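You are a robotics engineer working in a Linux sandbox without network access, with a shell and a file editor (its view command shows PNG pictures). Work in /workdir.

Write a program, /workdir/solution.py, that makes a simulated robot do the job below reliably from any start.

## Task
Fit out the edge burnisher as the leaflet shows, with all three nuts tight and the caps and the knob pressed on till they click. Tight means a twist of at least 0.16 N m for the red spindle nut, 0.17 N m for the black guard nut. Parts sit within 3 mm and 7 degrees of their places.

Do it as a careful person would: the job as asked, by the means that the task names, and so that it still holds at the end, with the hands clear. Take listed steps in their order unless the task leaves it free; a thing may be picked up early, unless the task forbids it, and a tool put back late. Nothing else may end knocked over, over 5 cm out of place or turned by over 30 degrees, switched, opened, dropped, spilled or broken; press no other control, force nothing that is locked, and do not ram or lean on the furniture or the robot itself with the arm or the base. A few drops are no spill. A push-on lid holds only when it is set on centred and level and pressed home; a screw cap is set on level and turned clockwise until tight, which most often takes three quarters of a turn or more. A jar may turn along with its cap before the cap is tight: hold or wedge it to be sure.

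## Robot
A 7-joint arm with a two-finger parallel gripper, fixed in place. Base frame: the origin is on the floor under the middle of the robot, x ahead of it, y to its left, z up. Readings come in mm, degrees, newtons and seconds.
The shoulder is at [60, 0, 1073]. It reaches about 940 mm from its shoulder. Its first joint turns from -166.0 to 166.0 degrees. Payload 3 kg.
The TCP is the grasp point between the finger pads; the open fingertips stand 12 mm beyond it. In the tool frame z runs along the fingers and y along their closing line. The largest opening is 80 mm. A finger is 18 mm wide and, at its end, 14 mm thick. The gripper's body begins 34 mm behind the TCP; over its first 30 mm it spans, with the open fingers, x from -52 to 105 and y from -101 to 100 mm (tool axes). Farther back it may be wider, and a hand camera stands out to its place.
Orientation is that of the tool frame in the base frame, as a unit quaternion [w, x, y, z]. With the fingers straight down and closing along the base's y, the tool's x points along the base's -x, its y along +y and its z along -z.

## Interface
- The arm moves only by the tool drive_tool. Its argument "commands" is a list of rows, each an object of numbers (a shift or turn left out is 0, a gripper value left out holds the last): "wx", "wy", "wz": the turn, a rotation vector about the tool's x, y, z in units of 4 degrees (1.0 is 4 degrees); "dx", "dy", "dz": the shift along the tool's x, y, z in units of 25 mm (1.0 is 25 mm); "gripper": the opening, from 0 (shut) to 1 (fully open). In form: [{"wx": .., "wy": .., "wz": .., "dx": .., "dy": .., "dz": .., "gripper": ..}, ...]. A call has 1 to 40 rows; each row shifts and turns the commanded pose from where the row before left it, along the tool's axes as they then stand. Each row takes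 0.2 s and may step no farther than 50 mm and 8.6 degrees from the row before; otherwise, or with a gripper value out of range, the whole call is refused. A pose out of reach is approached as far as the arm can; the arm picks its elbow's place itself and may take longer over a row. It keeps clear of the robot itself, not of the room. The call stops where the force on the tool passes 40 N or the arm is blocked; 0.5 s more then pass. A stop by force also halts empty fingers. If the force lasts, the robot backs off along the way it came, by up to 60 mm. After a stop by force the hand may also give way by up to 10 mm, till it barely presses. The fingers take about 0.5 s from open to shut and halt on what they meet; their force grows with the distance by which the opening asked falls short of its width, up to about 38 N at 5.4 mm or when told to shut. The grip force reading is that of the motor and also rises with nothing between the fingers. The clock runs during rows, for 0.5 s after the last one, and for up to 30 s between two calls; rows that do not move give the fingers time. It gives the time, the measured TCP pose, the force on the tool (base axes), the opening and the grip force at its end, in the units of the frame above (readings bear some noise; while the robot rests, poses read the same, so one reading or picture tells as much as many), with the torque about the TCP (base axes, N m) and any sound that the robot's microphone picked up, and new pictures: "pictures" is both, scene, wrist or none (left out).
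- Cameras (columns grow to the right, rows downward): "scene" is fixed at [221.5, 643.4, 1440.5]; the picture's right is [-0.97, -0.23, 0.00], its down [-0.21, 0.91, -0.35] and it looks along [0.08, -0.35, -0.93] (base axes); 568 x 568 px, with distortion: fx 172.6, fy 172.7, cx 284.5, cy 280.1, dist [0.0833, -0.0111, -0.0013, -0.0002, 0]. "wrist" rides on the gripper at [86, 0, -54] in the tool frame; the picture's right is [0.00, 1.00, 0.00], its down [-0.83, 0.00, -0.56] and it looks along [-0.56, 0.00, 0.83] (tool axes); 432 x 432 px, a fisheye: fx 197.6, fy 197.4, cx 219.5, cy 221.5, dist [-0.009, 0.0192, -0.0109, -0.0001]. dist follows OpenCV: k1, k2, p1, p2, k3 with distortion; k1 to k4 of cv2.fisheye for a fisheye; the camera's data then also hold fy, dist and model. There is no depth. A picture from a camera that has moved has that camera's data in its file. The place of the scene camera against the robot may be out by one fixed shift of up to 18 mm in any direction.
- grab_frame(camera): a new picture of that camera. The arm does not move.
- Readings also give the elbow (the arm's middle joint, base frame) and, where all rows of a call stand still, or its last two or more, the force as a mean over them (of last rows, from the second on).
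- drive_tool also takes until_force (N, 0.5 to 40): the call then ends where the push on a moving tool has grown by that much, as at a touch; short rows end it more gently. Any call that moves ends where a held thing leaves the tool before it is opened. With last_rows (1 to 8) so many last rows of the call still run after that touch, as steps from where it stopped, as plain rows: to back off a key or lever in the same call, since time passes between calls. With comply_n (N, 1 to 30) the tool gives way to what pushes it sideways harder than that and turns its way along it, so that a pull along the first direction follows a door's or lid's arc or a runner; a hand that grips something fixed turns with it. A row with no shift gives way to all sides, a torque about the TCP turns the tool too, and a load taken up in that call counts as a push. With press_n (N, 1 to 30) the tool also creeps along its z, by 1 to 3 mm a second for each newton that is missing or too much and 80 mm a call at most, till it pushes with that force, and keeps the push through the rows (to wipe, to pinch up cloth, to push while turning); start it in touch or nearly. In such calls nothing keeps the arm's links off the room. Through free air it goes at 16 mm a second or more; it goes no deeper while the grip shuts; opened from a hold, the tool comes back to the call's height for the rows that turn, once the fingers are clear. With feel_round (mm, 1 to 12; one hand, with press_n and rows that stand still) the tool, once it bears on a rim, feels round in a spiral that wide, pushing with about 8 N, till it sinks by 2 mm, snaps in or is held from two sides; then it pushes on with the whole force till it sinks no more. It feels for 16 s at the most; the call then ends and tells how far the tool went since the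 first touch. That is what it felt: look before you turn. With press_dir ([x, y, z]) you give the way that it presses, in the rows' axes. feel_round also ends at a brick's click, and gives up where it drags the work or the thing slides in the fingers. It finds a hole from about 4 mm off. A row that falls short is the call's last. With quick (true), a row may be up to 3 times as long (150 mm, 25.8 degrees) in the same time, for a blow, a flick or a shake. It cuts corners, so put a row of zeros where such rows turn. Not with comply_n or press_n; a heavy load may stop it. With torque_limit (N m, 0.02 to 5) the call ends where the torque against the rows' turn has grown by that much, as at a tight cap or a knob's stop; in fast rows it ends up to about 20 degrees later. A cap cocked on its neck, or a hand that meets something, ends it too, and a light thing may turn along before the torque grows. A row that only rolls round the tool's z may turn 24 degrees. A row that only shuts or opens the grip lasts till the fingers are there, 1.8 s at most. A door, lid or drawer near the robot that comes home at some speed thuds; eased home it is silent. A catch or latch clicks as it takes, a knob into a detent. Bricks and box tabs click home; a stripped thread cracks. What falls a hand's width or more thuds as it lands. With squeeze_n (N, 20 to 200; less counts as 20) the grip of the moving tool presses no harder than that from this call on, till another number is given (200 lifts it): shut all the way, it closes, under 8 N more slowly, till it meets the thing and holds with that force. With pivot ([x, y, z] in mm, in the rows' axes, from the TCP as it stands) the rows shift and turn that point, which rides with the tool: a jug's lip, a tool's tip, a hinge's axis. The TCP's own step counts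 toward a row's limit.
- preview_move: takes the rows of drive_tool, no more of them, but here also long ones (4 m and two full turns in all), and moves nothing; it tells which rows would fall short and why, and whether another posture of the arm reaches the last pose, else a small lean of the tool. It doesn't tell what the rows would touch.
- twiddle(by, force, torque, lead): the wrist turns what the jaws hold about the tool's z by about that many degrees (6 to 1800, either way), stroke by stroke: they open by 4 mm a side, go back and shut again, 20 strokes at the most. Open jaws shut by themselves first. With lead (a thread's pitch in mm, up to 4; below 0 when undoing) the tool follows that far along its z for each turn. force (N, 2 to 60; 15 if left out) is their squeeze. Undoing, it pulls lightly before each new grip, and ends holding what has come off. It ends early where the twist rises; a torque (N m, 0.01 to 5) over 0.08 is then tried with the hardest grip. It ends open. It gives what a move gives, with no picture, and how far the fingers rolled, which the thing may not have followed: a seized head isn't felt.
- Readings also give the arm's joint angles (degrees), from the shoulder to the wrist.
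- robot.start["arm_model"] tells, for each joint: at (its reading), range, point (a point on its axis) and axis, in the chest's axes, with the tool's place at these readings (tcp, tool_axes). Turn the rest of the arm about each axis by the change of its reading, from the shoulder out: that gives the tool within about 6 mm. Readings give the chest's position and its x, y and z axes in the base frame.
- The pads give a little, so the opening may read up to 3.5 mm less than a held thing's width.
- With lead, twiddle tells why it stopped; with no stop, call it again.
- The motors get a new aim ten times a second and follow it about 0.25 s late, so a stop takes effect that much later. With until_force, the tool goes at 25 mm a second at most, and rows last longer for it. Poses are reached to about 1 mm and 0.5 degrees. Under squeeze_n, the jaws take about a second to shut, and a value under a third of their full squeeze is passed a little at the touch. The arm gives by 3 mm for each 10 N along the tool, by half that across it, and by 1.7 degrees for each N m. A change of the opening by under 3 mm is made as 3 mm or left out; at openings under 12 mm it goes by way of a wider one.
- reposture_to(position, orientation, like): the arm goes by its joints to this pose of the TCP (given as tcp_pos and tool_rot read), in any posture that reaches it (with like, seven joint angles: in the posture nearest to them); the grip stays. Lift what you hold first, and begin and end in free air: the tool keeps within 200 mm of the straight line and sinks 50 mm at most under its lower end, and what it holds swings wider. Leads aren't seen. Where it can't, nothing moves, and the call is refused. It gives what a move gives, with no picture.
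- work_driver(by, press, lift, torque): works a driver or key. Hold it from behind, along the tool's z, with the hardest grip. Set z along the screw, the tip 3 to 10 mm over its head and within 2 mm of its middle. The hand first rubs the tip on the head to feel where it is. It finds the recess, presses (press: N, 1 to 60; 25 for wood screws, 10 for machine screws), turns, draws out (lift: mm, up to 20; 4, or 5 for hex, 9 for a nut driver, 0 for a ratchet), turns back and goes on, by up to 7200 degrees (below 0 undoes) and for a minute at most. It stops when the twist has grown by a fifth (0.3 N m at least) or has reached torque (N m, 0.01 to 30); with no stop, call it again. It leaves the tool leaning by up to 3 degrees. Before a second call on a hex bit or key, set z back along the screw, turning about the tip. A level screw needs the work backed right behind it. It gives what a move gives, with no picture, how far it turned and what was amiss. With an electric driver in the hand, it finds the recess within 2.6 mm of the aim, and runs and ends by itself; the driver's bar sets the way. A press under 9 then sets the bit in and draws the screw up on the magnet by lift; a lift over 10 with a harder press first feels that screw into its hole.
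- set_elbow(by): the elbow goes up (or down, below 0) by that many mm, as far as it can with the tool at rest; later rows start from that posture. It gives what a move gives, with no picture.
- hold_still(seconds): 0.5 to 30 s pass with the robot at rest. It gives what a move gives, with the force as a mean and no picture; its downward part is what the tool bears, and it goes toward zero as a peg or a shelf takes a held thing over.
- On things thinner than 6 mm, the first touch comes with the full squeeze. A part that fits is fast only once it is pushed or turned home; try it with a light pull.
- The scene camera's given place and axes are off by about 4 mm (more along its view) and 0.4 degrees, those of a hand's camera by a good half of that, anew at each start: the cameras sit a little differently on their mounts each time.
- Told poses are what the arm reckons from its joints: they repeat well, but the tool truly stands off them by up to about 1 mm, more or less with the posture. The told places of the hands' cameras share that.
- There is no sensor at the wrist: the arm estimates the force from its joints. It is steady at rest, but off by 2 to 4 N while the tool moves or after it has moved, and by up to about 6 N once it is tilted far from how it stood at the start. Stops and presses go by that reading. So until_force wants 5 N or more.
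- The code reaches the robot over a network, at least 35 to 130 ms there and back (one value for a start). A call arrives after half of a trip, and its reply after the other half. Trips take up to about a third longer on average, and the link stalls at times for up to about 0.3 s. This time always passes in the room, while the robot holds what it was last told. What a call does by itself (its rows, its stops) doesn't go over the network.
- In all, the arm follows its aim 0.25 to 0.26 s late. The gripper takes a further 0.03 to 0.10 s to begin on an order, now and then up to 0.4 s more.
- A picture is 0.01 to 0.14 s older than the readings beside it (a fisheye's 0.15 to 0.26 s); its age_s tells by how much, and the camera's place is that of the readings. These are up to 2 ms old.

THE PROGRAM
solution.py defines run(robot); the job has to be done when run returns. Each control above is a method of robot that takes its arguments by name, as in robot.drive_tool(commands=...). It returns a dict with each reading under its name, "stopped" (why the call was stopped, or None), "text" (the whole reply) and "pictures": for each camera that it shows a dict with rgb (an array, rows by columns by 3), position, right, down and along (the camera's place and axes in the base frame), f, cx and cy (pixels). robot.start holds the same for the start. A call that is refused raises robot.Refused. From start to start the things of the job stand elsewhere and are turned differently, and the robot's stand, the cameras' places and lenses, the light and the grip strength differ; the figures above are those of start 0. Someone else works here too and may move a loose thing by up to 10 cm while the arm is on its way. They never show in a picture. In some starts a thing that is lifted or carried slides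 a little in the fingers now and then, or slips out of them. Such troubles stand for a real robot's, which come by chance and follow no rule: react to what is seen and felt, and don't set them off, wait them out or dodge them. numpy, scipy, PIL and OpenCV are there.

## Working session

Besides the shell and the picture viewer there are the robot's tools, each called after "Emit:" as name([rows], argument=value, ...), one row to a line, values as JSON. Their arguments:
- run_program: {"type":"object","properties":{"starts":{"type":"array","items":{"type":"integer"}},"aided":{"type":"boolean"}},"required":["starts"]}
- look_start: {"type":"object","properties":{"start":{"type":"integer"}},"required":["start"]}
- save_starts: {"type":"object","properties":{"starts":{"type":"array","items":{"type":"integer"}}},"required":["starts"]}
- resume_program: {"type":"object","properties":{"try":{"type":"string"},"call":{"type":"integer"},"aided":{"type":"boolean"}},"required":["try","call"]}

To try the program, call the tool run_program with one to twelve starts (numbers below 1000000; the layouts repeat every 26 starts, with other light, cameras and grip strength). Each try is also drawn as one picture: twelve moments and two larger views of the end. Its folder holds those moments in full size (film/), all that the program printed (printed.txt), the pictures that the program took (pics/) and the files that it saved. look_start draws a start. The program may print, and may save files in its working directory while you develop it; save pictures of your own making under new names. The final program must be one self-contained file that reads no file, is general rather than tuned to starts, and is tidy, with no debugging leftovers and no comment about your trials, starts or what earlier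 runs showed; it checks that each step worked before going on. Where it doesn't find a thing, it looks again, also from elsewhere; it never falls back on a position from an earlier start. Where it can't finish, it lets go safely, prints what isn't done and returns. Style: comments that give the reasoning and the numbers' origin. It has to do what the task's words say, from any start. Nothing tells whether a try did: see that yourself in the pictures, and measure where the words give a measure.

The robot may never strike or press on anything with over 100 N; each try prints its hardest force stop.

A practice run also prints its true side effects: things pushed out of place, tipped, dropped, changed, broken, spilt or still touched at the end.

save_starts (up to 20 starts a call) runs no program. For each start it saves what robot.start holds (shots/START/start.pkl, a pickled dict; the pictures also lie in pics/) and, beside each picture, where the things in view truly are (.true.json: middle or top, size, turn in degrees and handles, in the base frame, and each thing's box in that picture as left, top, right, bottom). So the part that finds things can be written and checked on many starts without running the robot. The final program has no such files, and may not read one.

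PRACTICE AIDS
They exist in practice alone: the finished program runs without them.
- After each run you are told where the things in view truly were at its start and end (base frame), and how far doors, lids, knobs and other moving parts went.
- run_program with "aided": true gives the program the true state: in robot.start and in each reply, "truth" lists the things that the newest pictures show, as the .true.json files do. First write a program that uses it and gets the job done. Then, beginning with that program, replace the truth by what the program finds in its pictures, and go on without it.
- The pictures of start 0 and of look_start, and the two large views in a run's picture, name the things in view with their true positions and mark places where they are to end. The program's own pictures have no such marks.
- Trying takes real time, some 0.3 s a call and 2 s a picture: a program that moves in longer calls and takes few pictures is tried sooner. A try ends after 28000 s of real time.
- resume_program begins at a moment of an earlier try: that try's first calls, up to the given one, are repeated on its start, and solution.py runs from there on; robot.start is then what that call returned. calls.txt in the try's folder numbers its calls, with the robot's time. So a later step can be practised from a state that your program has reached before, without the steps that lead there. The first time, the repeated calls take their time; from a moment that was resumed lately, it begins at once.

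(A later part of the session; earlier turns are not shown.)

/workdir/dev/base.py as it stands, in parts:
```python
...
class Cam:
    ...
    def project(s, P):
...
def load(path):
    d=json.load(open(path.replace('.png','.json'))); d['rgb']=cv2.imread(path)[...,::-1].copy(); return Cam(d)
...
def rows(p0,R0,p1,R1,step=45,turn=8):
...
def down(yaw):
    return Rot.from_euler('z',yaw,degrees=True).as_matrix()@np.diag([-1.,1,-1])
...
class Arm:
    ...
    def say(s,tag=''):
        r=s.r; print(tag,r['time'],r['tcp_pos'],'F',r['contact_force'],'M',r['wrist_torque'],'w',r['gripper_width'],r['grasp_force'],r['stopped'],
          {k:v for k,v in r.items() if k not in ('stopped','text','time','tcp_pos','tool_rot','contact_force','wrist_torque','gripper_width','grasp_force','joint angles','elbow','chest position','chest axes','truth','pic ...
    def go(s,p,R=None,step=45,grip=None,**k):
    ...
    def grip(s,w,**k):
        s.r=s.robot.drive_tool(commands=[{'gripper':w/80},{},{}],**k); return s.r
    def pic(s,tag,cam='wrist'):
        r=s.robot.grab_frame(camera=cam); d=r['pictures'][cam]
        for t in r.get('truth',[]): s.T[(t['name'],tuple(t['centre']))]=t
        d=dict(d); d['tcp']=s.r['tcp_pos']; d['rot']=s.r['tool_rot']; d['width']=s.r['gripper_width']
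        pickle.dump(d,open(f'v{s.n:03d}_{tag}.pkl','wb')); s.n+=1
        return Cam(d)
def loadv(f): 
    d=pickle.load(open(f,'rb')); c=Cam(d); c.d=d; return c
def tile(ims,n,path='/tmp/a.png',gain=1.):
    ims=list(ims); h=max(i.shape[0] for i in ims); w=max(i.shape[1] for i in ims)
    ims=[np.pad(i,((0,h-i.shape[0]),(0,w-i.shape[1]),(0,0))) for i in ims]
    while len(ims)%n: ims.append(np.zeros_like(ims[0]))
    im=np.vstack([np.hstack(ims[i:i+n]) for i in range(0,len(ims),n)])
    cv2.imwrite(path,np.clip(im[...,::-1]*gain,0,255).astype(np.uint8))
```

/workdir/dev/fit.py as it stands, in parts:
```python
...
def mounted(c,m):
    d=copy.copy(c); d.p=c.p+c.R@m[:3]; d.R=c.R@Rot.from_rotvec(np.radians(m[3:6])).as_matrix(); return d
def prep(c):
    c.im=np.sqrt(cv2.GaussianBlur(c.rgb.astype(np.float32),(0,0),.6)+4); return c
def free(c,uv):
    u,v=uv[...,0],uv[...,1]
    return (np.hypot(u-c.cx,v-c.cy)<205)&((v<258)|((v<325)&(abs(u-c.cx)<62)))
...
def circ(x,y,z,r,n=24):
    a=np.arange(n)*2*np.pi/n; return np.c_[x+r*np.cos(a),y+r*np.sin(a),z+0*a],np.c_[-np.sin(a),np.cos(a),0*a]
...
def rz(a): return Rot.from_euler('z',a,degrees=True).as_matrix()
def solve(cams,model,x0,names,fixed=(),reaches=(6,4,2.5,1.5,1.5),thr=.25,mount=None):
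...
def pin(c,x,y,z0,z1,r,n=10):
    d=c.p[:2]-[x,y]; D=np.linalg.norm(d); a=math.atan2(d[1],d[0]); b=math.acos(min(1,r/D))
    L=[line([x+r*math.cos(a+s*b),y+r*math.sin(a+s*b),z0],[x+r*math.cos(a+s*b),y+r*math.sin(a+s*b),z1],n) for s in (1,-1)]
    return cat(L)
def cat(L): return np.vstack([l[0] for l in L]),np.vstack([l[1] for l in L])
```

View /tmp/a.png

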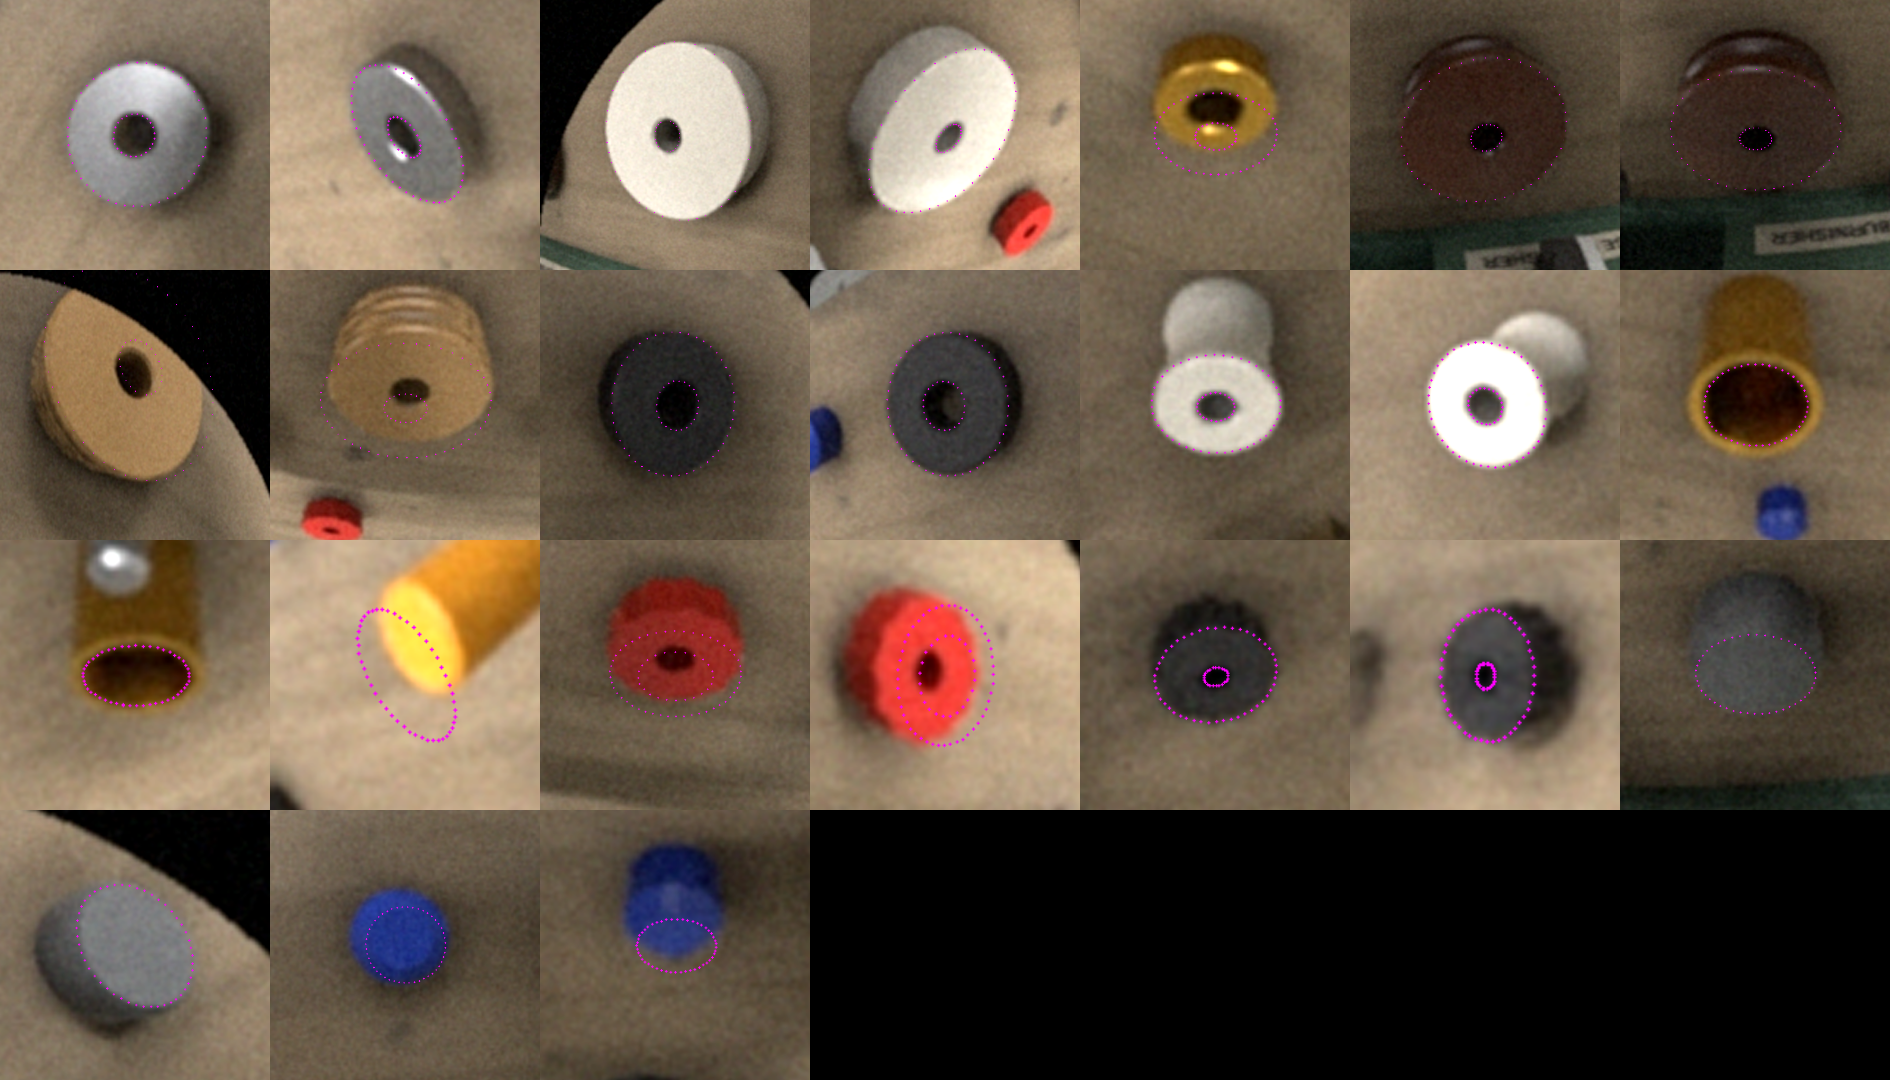

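```bash
cd /workdir; grep -n -E "^(9[0-9]|10[0-5]) " runs/006_start0/calls.txt | tr '\n' ';'; cat > solution.py <<'EOF'
import sys; sys.path.insert(0,'/workdir/dev')
from base import *
def run(robot):
    a=Arm(robot); print(a.r['text'])
    a.go([595,252,830],down(0)); a.say()
    a.go([595,252,785],until_force=8); a.say(); print(a.r['text'])
    a.pic('s','scene'); a.pic('w')
    a.go([595,252,900])
EOF
```

```text
90:90 112.8 s drive_tool;91:91 114.1 s drive_tool;92:92 114.9 s drive_tool;93:93 115.0 s grab_frame;94:94 116.3 s drive_tool;95:95 117.9 s drive_tool;96:96 119.4 s drive_tool;97:97 120.2 s drive_tool;98:98 120.2 s grab_frame;99:99 121.6 s drive_tool;100:100 124.3 s drive_tool;101:101 125.9 s drive_tool;102:102 126.6 s drive_tool;103:103 126.7 s grab_frame;104:104 128.1 s drive_tool;105:105 129.6 s drive_tool;
```

Emit:
resume_program(try="006_start0", call=100)

```text
start 0: the program ran to its end; ended at 128 s after 5 calls; force stops 0; side effects: none; picture: runs/007_start0/film.png
truly, at the start (base frame, mm): steel drive collar middle [521.0, 209.0, 745.0], turned -31.0 degrees; white felt wheel middle [315.0, 477.0, 748.0], turned 31.0 degrees; brass wheel spacer middle [150.0, 783.0, 745.0], turned -28.0 degrees; dark wide-groove wheel middle [400.0, 409.0, 751.0], turned 95.0 degrees; pale three-groove wheel middle [213.0, 500.0, 751.0], turned -117.0 degrees; black top flange middle [380.0, 313.0, 744.0], turned 64.0 degrees; grey dust pan middle [442.0, 687.0, 757.0], turned -47.0 degrees; yellow guard middle [776.0, 376.0, 786.0], turned -41.0 degrees; steel guide axle middle [867.0, 169.0, 773.0], turned -64.0 degrees; white guide spool middle [634.0, 589.0, 756.0], turned -153.0 degrees; steel guide axle middle [642.0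, 18.0, 773.0], turned -50.0 degrees; white guide spool middle [595.0, 252.0, 756.0], turned -173.0 degrees; brass wax socket middle [708.0, 20.0, 758.0], turned 76.0 degrees; orange wax stick middle [672.0, 188.0, 766.0], turned 105.0 degrees; red spindle nut middle [300.0, 573.0, 747.0], turned 13.0 degrees; black guard nut middle [864.0, 77.0, 747.0], turned -113.0 degrees
truly, at the end (base frame, mm): steel drive collar middle [521.0, 209.0, 745.0], turned -31.0 degrees; white felt wheel middle [315.0, 477.0, 748.0], turned 31.0 degrees; brass wheel spacer middle [150.0, 783.0, 745.0], turned -28.0 degrees; dark wide-groove wheel middle [400.0, 409.0, 751.0], turned 95.0 degrees; pale three-groove wheel middle [213.0, 500.0, 751.0], turned -117.0 degrees; black top flange middle [380.0, 313.0, 744.0], turned 64.0 degrees; grey dust pan middle [442.0, 687.0, 757.0], turned -47.0 degrees; yellow guard middle [776.0, 376.0, 786.0], turned -41.0 degrees; steel guide axle middle [867.0, 169.0, 773.0], turned -64.0 degrees; white guide spool middle [634.0, 589.0, 756.0], turned -153.0 degrees; steel guide axle middle [642.0, 18.0, 773.0], turned -50.0 degrees; white guide spool middle [595.0, 252.0, 756.0], turned -173.0 degrees; brass wax socket middle [708.0, 20.0, 758.0], turned 76.0 degrees; orange wax stick middle [672.0, 188.0, 766.0], turned 105.0 degrees; red spindle nut middle [300.0, 573.0, 747.0], turned 13.0 degrees; blue axle cap middle [410.0, 276.0, 746.0], turned 175.0 degrees
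time: 124.3
tcp_pos: [595.4, 251.6, 950.9]
tool_rot: [0.001, 0.001, 1.0, 0.0]
contact_force: [1.6, 1.5, -0.2]
wrist_torque: [-0.19, 0.18, -0.06]
gripper_width: 79.9
grasp_force: 0.1
joint angles: [28.9, 15.5, -3.8, 116.8, 1.4, 47.6, 24.4]
elbow: [206.2, 74.0, 1355.1]
joints allow a turn about the tool's z of: [100.0, -240.0]
chest position: [0.1, -0.2, 1073.0]
chest axes: [[1.0, -0.0001, 0.0001], [0.0001, 1.0, 0.0], [-0.0001, 0.0, 1.0]]
 125.5 [594.5, 253.0, 829.7] F [0.3, 0.0, 0.8] M [-0.05, 0.02, 0.07] w 79.9 0.0 None {}
STOP 127.1 [594.4, 252.3, 812.4] F [0.4, -1.6, 0.7] M [0.08, 0.18, 0.05] w 79.9 0.0 stopped in row 1: the force on the tool changed by as much as was asked; the commanded pose now lies on the row's line, as far along as the tool got {'stopped in row 1': "the force on the tool changed by as much as was asked; the commanded pose now lies on the row's line, as far along as the tool got"}
 127.1 [594.4, 252.3, 812.4] F [0.4, -1.6, 0.7] M [0.08, 0.18, 0.05] w 79.9 0.0 stopped in row 1: the force on the tool changed by as much as was asked; the commanded pose now lies on the row's line, as far along as the tool got {'stopped in row 1': "the force on the tool changed by as much as was asked; the commanded pose now lies on the row's line, as far along as the tool got"}
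time: 127.1
tcp_pos: [594.4, 252.3, 812.4]
tool_rot: [-0.001, 0.0, 1.0, 0.001]
contact_force: [0.4, -1.6, 0.7]
wrist_torque: [0.08, 0.18, 0.05]
gripper_width: 79.9
grasp_force: 0.0
joint angles: [29.3, 30.7, -4.0, 117.8, 4.0, 31.8, 22.5]
elbow: [264.8, 109.0, 1303.0]
joints allow a turn about the tool's z of: [130.0, -270.0]
chest position: [0.1, -0.1, 1073.0]
chest axes: [[1.0, 0.0, 0.0], [0.0, 1.0, 0.0], [0.0, 0.0, 1.0]]
stopped in row 1: the force on the tool changed by as much as was asked; the commanded pose now lies on the row's line, as far along as the tool got
```

```bash
cd /workdir; python3 -c "
import sys,glob; sys.path.insert(0,'dev')
from base import *
fs=sorted(glob.glob('runs/007_start0/v*.pkl'))
a=loadv(fs[0]).rgb; b=loadv(fs[1]).rgb
tile([cv2.resize(a[150:350,130:330],None,fx=4,fy=4,interpolation=cv2.INTER_CUBIC),cv2.resize(b,(800,800),interpolation=cv2.INTER_CUBIC)],2,gain=1.4)
"
```

```text
(no output)
```

View /tmp/a.png

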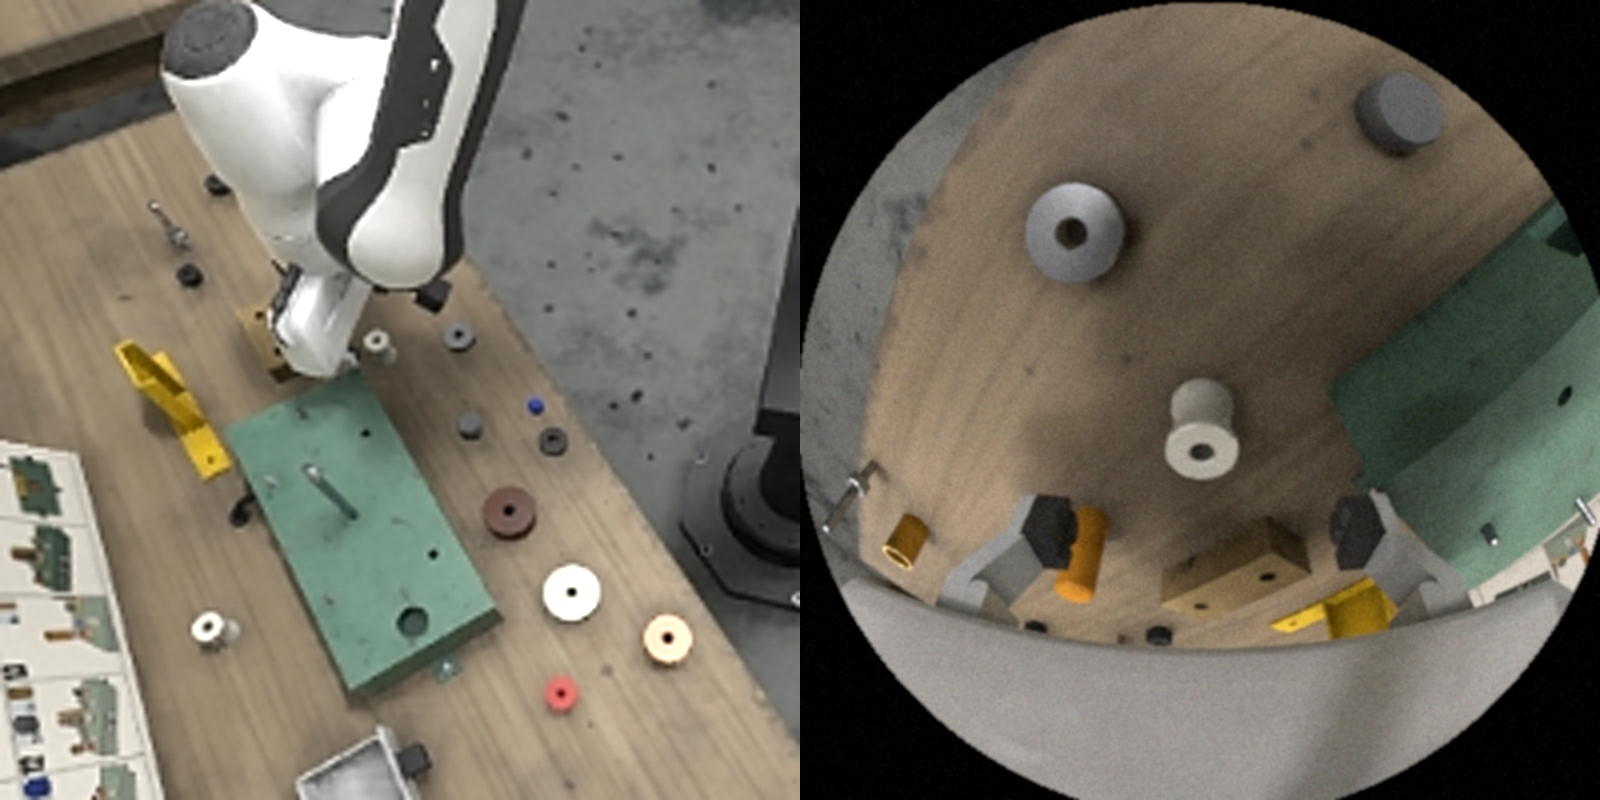

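```bash
cd /workdir; cat > dev/geo3.py <<'EOF'
from fit import *
fs=sorted(glob.glob('runs/006_start0/v*.pkl'))[:26]
cams=[prep(loadv(f)) for f in fs]
X=pickle.load(open('dev/x006.pkl','rb'))
dz=800-X['z']; X['z']=800; X['m1']+=dz*.5618; X['m2']-=dz*.8272
M={f'm{i}':X[f'm{i}'] for i in range(6)}; m=np.array(list(M.values()))
R=rz(X['a']); o=np.array([X['x'],X['y'],800])
def side(c,P0,e1,e2,r1,r2,res=.12,grid=5):
    A,B=np.meshgrid(np.arange(r1[0],r1[1],res),np.arange(r2[1],r2[0],-res))
    q=c.project(P0+A[...,None]*e1+B[...,None]*e2).astype(np.float32)
    im=cv2.remap(c.rgb,q[...,0],q[...,1],cv2.INTER_CUBIC); im=np.clip(im*(130/im.mean()),0,255).astype(np.uint8)
    for x in range(-200,200,grid):
        for y in range(-200,200,grid): cv2.circle(im,(int((x-r1[0])/res),int((r2[1]-y)/res)),2 if x%10==0 and y%10==0 else 1,(255,0,0) if x and y else (0,0,255),-1)
    return im
def face(c,P0,r1,r2,**k):
    d=(P0-c.p)*[1,1,0]; d/=np.linalg.norm(d); return side(c,P0,np.cross(d,Z),Z,r1,r2,**k)
if __name__=='__main__':
  ims=[]
  for k,(x,y,z0,z1,r) in dict(sp=(0,3,10,85,4.5),sp2=(0,3,92,105,4.5),s1=(-68,53,3,14,2.5),s2=(68,53,3,14,2.5),kn=(125,0,2,12,2.5)).items():
    def model(v,c):
        p=o+R@[v['x'],v['y'],0]; return pin(c,p[0],p[1],800+z0,800+z1,v['r'])
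    print(k,end=' ')
    v=solve(cams[:11],model,dict(x=x,y=y,r=r,**M),['x','y','r'],reaches=(3,2,1.5,1.5),thr=.15)
    p=o+R@[v['x'],v['y'],0]
    if k=='sp2': continue
    for c in ([cams[i] for i in (2,4,0)] if k=='sp' else sorted(cams[7:11],key=lambda c:np.linalg.norm(c.p-p)+1e3*(1-free(c,c.project(p))))[:2]):
        ims.append(face(mounted(c,m),p,(-12,12),(60,125) if k=='sp' else (-10,35),res=.12))
  tile(ims,9)
EOF
python3 dev/geo3.py
```

```text
sp n 139 mad 0.273 {'x': -0.53, 'y': 1.88, 'r': 4.45}
sp2 n 120 mad 0.226 {'x': -0.63, 'y': 2.24, 'r': 3.62}
s1 n 152 mad 0.282 {'x': -67.91, 'y': 52.33, 'r': 2.82}
s2 n 154 mad 0.234 {'x': 68.22, 'y': 52.47, 'r': 2.97}
kn n 171 mad 0.261 {'x': 124.4, 'y': -1.36, 'r': 2.1}
```

View /tmp/a.png

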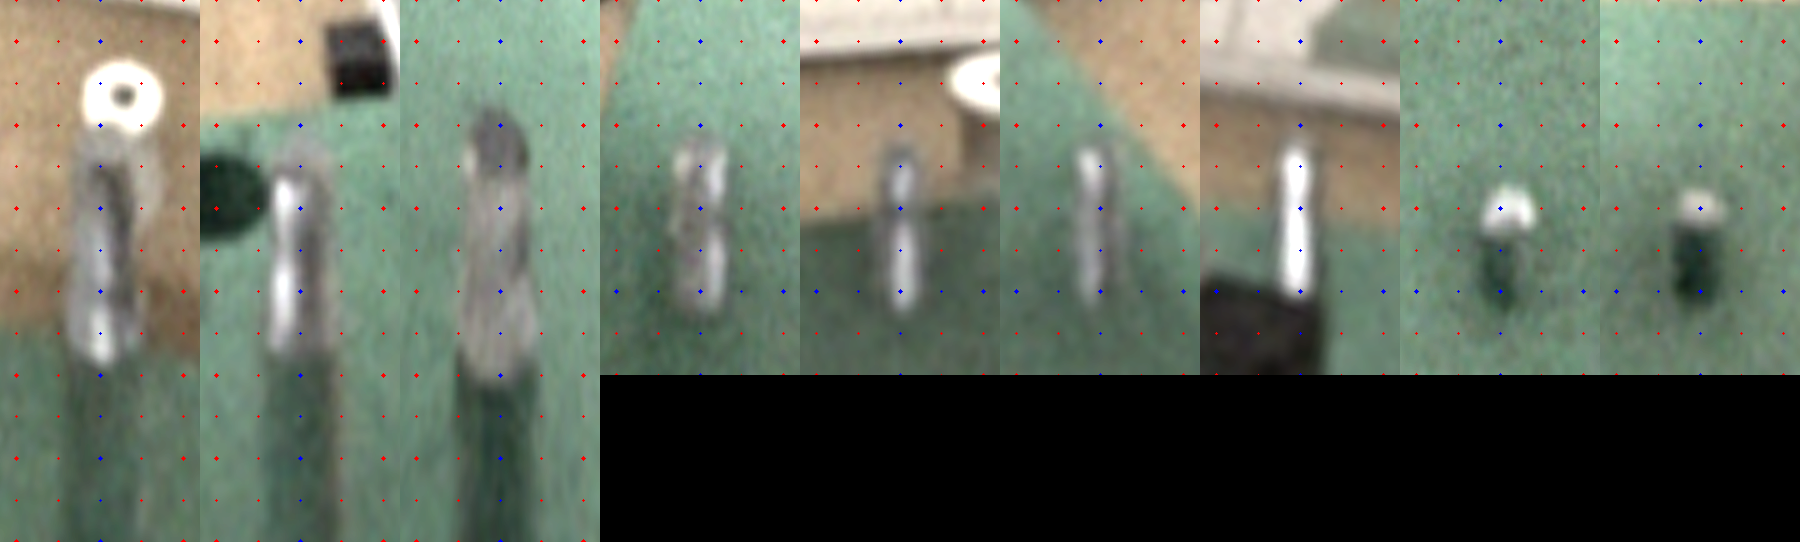

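```bash
cd /workdir; cat > dev/geo4.py <<'EOF'
from geo3 import *
C=[mounted(c,m) for c in cams]
ims=[]
ims.append(side(C[12],o+R@[0,-71,-60],R[:,0],Z,(-55,55),(-10,65),res=.18))
ims.append(side(C[11],o+R@[0,-71,-60],R[:,0],Z,(-55,55),(-10,65),res=.18))
Rp=rz(-47); op=np.array([442,687,740.])
ims.append(side(C[13],op+Z*34,Rp[:,0],Rp[:,1],(-55,55),(-60,60),res=.18))
ims.append(side(C[14],op+Z*34,Rp[:,0],Rp[:,1],(-55,55),(-60,60),res=.18))
ims.append(side(C[13],op-Rp[:,1]*51.5,Rp[:,0],Z,(-55,55),(-10,55),res=.18))
ims.append(face(C[16],np.array([642,18,740.]),(-20,20),(-10,80),res=.15))
tile([ims[i] for i in (0,1,4,2,3,5)],3)
Rg=rz(-41); og=np.array([776,376,740.])
ims=[side(C[15],og+Z*3,Rg[:,0],Rg[:,1],(-95,95),(-30,30),res=.15),side(C[15],og+Z*92,Rg[:,0],Rg[:,1],(-95,95),(-30,30),res=.15)]
tile(ims,1,'/tmp/b.png')
EOF
python3 dev/geo4.py
```

```text
(no output)
```

View /tmp/a.png

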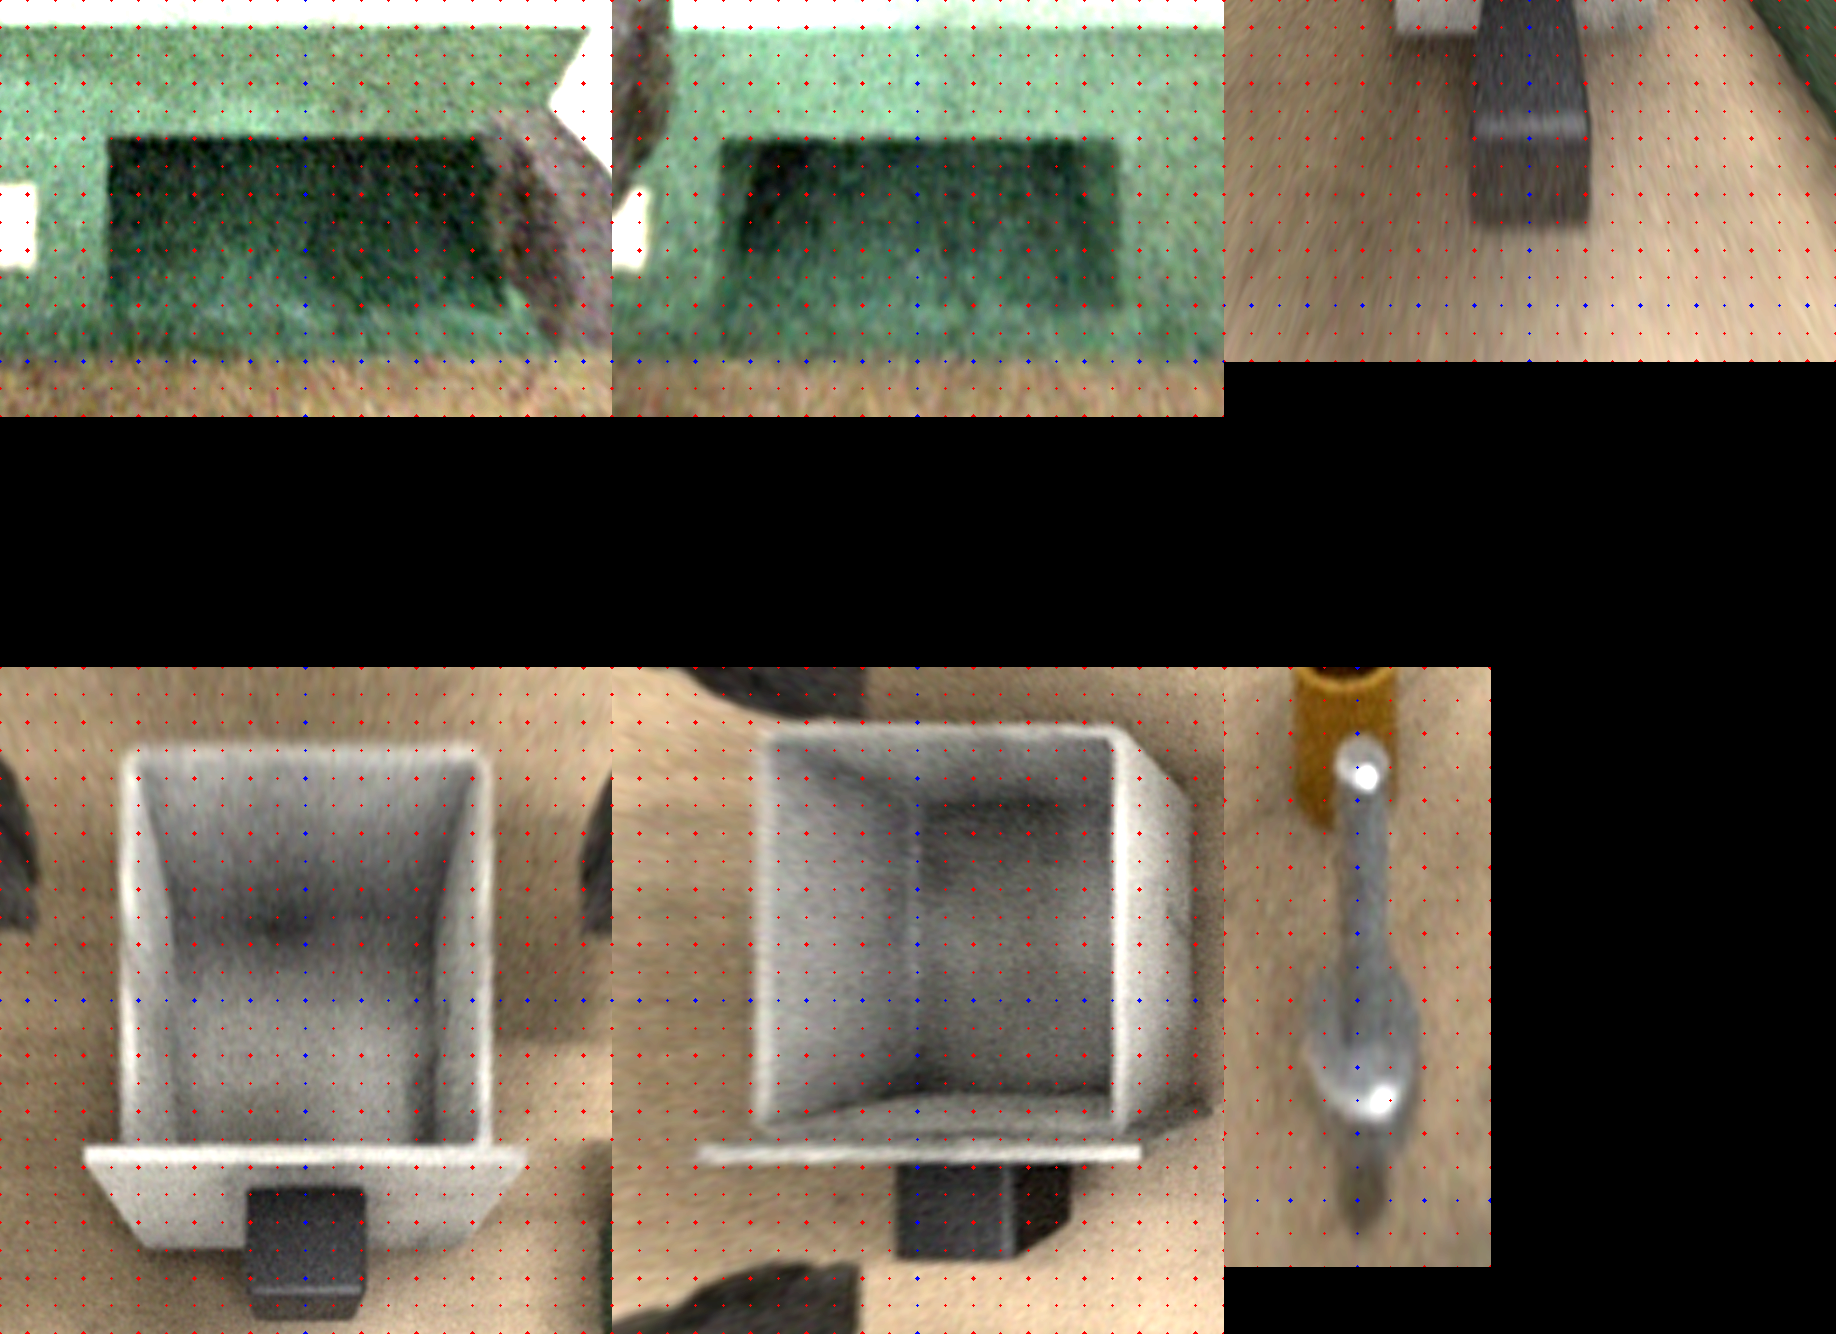

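View /tmp/b.png

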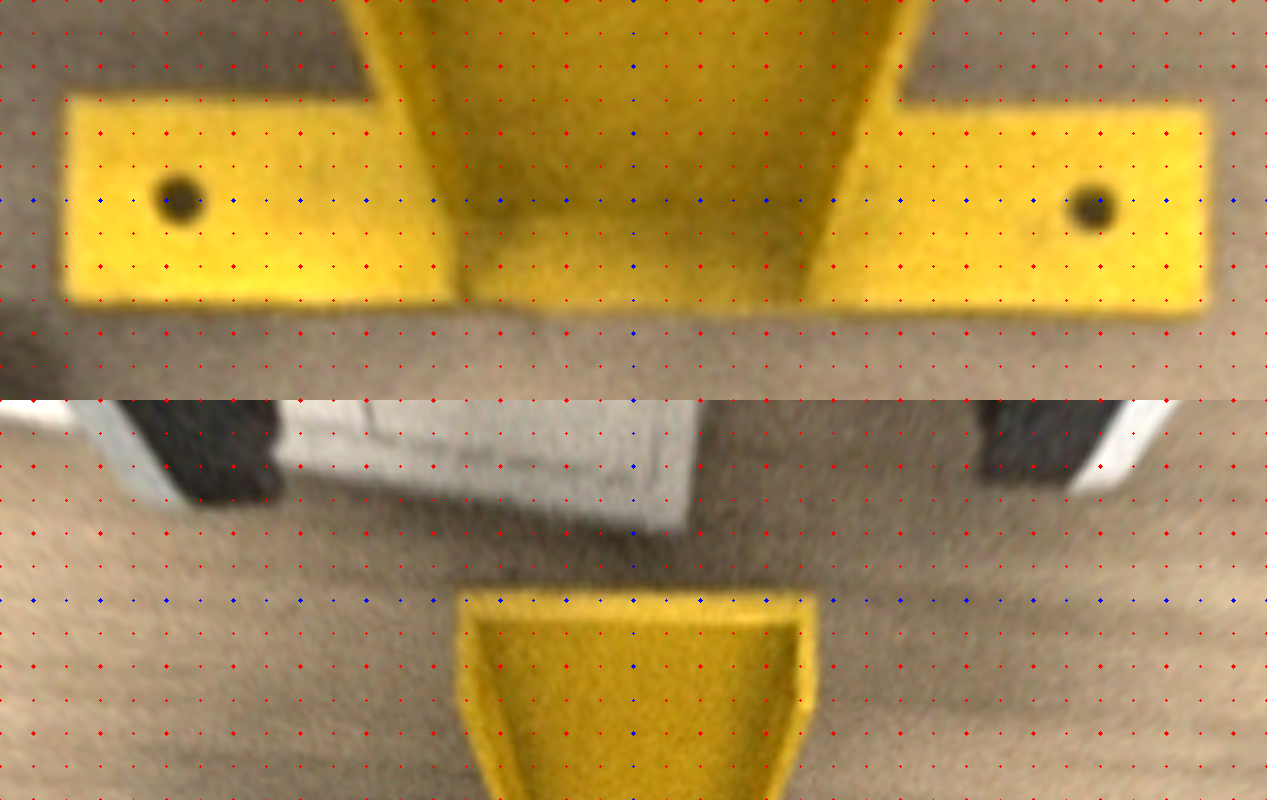

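```bash
cd /workdir; cat >> dev/base.py <<'EOF'
def quat(R):
    x,y,z,w=Rot.from_matrix(R).as_quat(); return [float(w),float(x),float(y),float(z)]
def home(a,p,yaw):
    az=math.degrees(math.atan2(p[1],p[0]-60))
    a.r=a.robot.reposture_to(position=[float(v) for v in p],orientation=quat(down(yaw)),like=[az,20,0,100,0,60,az-yaw]); a.p=np.array(p,float); a.R=down(yaw)
def touch(a,p,f=5,**k):
    p0=a.p.copy(); p=np.array(p,float); a.r=a.robot.drive_tool(commands=rows(p0,a.R,p,a.R,step=k.pop('step',20)),until_force=f,**k)
    if a.r['stopped']:
        d=(p-p0)/np.linalg.norm(p-p0); a.p=p0+d*((np.array(a.r['tcp_pos'])-p0)@d); return True
    a.p=p; return False
EOF
cat > solution.py <<'EOF'
import sys; sys.path.insert(0,'/workdir/dev')
from base import *
def run(robot):
    a=Arm(robot); S=np.array([532.7,461.7,0]); R=down(45)
    home(a,S+Z*1000,45); a.grip(0)
    a.go(S+Z*930); touch(a,S+Z*900); a.say('tip'); top=a.r['tcp_pos'][2]-12; a.go(S+Z*930)
    a.grip(80)
    def probe(L):
        out=[]
        for x,y in L:
            p=S-R@[x,y,0]; a.go(p+Z*a.p[2]); a.go(p+Z*(top-(-16 if abs(x)<22 and 25<abs(y)<85 else 25)))
            t=touch(a,p+Z*(top-83)); out.append((x,y,round(top-a.r['tcp_pos'][2],1) if t else None)); a.go(p+Z*(top+18))
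        print(out)
    probe([(x,0) for x in (-60,-56,-52,-44,-36,-32,-28,-24,-20,-16,0,16,20,24,28,32,36,44,52,60,68,76,84,92,100,106,112)])
    probe([(0,y) for y in (-108,-104,-100,-90,-80,-70,-66,-62,-58,-54,-46,46,58,62,66,70,80,100,104,108)])
    probe([(-42,y) for y in (-34,-30,-26,-22,-18,-14,14,18,22,26,30,34)])
    probe([(92,y) for y in (-24,-20,-16,-12,12,16,20,24)])
    for y in (45,-45,90,-90): probe([(x,y) for x in (-36,-32,-28,-24,-20,-16,-12,12,16,20,24,28,32,36)])
EOF
```

```text
(no output)
```

Emit:
run_program(starts=[0])

```text
start 0: the program ran to its end; ended at 633 s after 498 calls; force stops 2, the hardest at 40 N; side effects: none; picture: runs/008_start0/film.png
truly, at the start (base frame, mm): steel drive collar middle [521.0, 209.0, 745.0], turned -31.0 degrees; white felt wheel middle [315.0, 477.0, 748.0], turned 31.0 degrees; brass wheel spacer middle [150.0, 783.0, 745.0], turned -28.0 degrees; dark wide-groove wheel middle [400.0, 409.0, 751.0], turned 95.0 degrees; pale three-groove wheel middle [213.0, 500.0, 751.0], turned -117.0 degrees; black top flange middle [380.0, 313.0, 744.0], turned 64.0 degrees; grey dust pan middle [442.0, 687.0, 757.0], turned -47.0 degrees; yellow guard middle [776.0, 376.0, 786.0], turned -41.0 degrees; steel guide axle middle [867.0, 169.0, 773.0], turned -64.0 degrees; white guide spool middle [634.0, 589.0, 756.0], turned -153.0 degrees; steel guide axle middle [642.0, 18.0, 773.0], turned -50.0 degrees; white guide spool middle [595.0, 252.0, 756.0], turned -173.0 degrees; brass wax socket middle [708.0, 20.0, 758.0], turned 76.0 degrees; orange wax stick middle [672.0, 188.0, 766.0], turned 105.0 degrees; red spindle nut middle [300.0, 573.0, 747.0], turned 13.0 degrees; black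 guard nut middle [864.0, 77.0, 747.0], turned -113.0 degrees
truly, at the end (base frame, mm): steel drive collar middle [521.0, 209.0, 745.0], turned -31.0 degrees; white felt wheel middle [315.0, 477.0, 748.0], turned 31.0 degrees; brass wheel spacer middle [150.0, 783.0, 745.0], turned -28.0 degrees; dark wide-groove wheel middle [400.0, 409.0, 751.0], turned 95.0 degrees; pale three-groove wheel middle [213.0, 500.0, 751.0], turned -117.0 degrees; black top flange middle [380.0, 313.0, 744.0], turned 64.0 degrees; grey dust pan middle [442.0, 687.0, 757.0], turned -47.0 degrees; yellow guard middle [776.0, 376.0, 786.0], turned -41.0 degrees; white guide spool middle [634.0, 589.0, 756.0], turned -153.0 degrees; steel guide axle middle [642.0, 18.0, 773.0], turned -50.0 degrees; white guide spool middle [595.0, 252.0, 756.0], turned -173.0 degrees; brass wax socket middle [708.0, 20.0, 758.0], turned 76.0 degrees; orange wax stick middle [672.0, 188.0, 766.0], turned 105.0 degrees; red spindle nut middle [300.0, 573.0, 747.0], turned 13.0 degrees; black guard nut middle [864.0, 77.0, 747.0], turned -113.0 degrees; black guard nut middle [840.0, 210.0, 747.0], turned -20.0 degrees
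tip 6.7 [532.4, 462.0, 919.9] F [2.6, 1.3, 2.5] M [-0.13, 0.31, 0.01] w 0.0 24.0 stopped in row 2: the force on the tool changed by as much as was asked; the commanded pose now lies on the row's line, as far along as the tool got {'stopped in row 2': "the force on the tool changed by as much as was asked; the commanded pose now lies on the row's line, as far along as the tool got"}
[(-60, 0, None), (-56, 0, 64.2), (-52, 0, 45.3), (-44, 0, 45.3), (-36, 0, 45.1), (-32, 0, 45.1), (-28, 0, 45.5), (-24, 0, None), (-20, 0, 36.2), (-16, 0, 34.5), (0, 0, 34.3), (16, 0, 34.7), (20, 0, 39.1), (24, 0, None), (28, 0, None), (32, 0, None), (36, 0, None), (44, 0, None), (52, 0, 78.2), (60, 0, 75.6), (68, 0, 72.4), (76, 0, 60.5), (84, 0, 55.3), (92, 0, 49.7), (100, 0, 51.9), (106, 0, 60.8), (112, 0, 69.1)]
[(0, -108, None), (0, -104, 71.4), (0, -100, 38.1), (0, -90, 35.1), (0, -80, 34.5), (0, -70, 34.5), (0, -66, 18.4), (0, -62, 11.6), (0, -58, -11.9), (0, -54, -12.1), (0, -46, -12.3), (0, 46, -11.8), (0, 58, 6.9), (0, 62, 13.0), (0, 66, 23.3), (0, 70, 34.5), (0, 80, 34.9), (0, 100, 40.4), (0, 104, 69.1), (0, 108, None)]
[(-42, -34, None), (-42, -30, None), (-42, -26, None), (-42, -22, None), (-42, -18, 45.2), (-42, -14, 45.3), (-42, 14, 45.5), (-42, 18, 45.4), (-42, 22, None), (-42, 26, None), (-42, 30, None), (-42, 34, None)]
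[(92, -24, None), (92, -20, None), (92, -16, 52.1), (92, -12, 49.8), (92, 12, 49.8), (92, 16, 70.3), (92, 20, None), (92, 24, None)]
[(-36, 45, None), (-32, 45, None), (-28, 45, None), (-24, 45, None), (-20, 45, 35.8), (-16, 45, 34.4), (-12, 45, -12.0), (12, 45, 8.5), (16, 45, 35.0), (20, 45, 43.9), (24, 45, None), (28, 45, None), (32, 45, None), (36, 45, None)]
[(-36, -45, None), (-32, -45, None), (-28, -45, None), (-24, -45, None), (-20, -45, 36.1), (-16, -45, 34.5), (-12, -45, -11.7), (12, -45, 7.7), (16, -45, 34.7), (20, -45, 38.7), (24, -45, None), (28, -45, None), (32, -45, None), (36, -45, None)]
[(-36, 90, None), (-32, 90, None), (-28, 90, None), (-24, 90, None), (-20, 90, 36.0), (-16, 90, 34.7), (-12, 90, 34.9), (12, 90, 35.2), (16, 90, 35.9), (20, 90, 53.6), (24, 90, None), (28, 90, None), (32, 90, None), (36, 90, None)]
[(-36, -90, None), (-32, -90, None), (-28, -90, None), (-24, -90, 55.6), (-20, -90, 36.6), (-16, -90, 34.5), (-12, -90, 35.0), (12, -90, 35.2), (16, -90, 35.3), (20, -90, 37.9), (24, -90, 67.5), (28, -90, None), (32, -90, None), (36, -90, 78.4)]
```

```bash
cd /workdir; cat > dev/ex.py <<'EOF'
from fit import *
X=pickle.load(open('/workdir/dev/x006.pkl','rb'))
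dz=800-X['z']; X['z']=800; X['m1']+=dz*.5618; X['m2']-=dz*.8272
M={f'm{i}':X[f'm{i}'] for i in range(6)}; m=np.array(list(M.values()))
RB=rz(X['a']); OB=np.array([X['x'],X['y'],800])
def B(x,y,z=0): return OB+RB@np.array([x,y,z],float)
def see(a,name,x,y,z,r,b):
    a.go(a.p); c=prep(a.pic(name))
    def model(v,c): return cat([circ(v['x'],v['y'],z,r,48)]+([circ(v['x'],v['y'],z,b)] if b else []))
    v=solve([c],model,dict(x=x,y=y,**M),['x','y'],reaches=(3,2,1.5)); return np.array([v['x'],v['y'],0])
def fine(a,p,R=None,tol=.25):
    for i in range(6):
        a.go(p+Z*2,R); a.go(p,R); e=np.array(a.r['tcp_pos'])-p
        if np.hypot(*e[:2])<tol: break
    return e
def pick(a,name,xy,top,r,b,zg,yaw,R=None,look=True):
    p=np.array([*xy,0.]); R=down(yaw) if R is None else R
    a.go([*a.p[:2],950]); a.go(p+Z*950,R,grip=min(80,2*r+16)); a.go(p+Z*(top+30))
    if look: p=see(a,name,*xy,top,r,b)
    fine(a,p+Z*(top+16)); touch(a,p+Z*zg,8); a.say('down'); a.grip(0); a.say('grip '+name)
    a.go(p+Z*(zg+30)); a.go(a.p); a.pic(name+'_held'); a.go(p+Z*950)
def put(a,name,p,z0,z1,R,f=6,rel=None):
    a.go([*p[:2],950],R); fine(a,np.array([*p[:2],z0])); a.say('over '+name); a.pic(name+'_over')
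    t=touch(a,[*p[:2],z1],f); a.say('put '+name); a.pic(name+'_in')
    if rel: a.grip(rel); a.say('open'); a.go([*p[:2],950]); a.say('up')
    return t
EOF
cat > solution.py <<'EOF'
import sys; sys.path.insert(0,'/workdir/dev')
from ex import *
def run(robot):
    a=Arm(robot); S=B(0,2.5); R=down(45)
    home(a,S+Z*200,45)
    h=0
    for name,xy,t,r,b,yaw in (('collar',(521,209),10,17.7,5.2,45),('felt',(315,477),16,28,4.8,45),('spacer',(150,783),10,11.7,5.2,80),('dark',(400,409),22,26.5,4.9,45),('pale',(213,500),22,22.8,5,45),('flange',(380,313),9,16,5.5,45)):
        zg=753.5
        pick(a,name,xy,740+t,r,b,zg,yaw); d=zg-740
        put(a,name,S,908+d+4,max(908-31,800+h+d-2),R,rel=2*r+10); h+=t
        a.go(a.p); a.pic(name+'_done')
    pick(a,'red',(300,573),755,14.5,4,755,45)
    put(a,'red',S,908+15+4,889+15,R)
EOF
```

```text
(no output)
```

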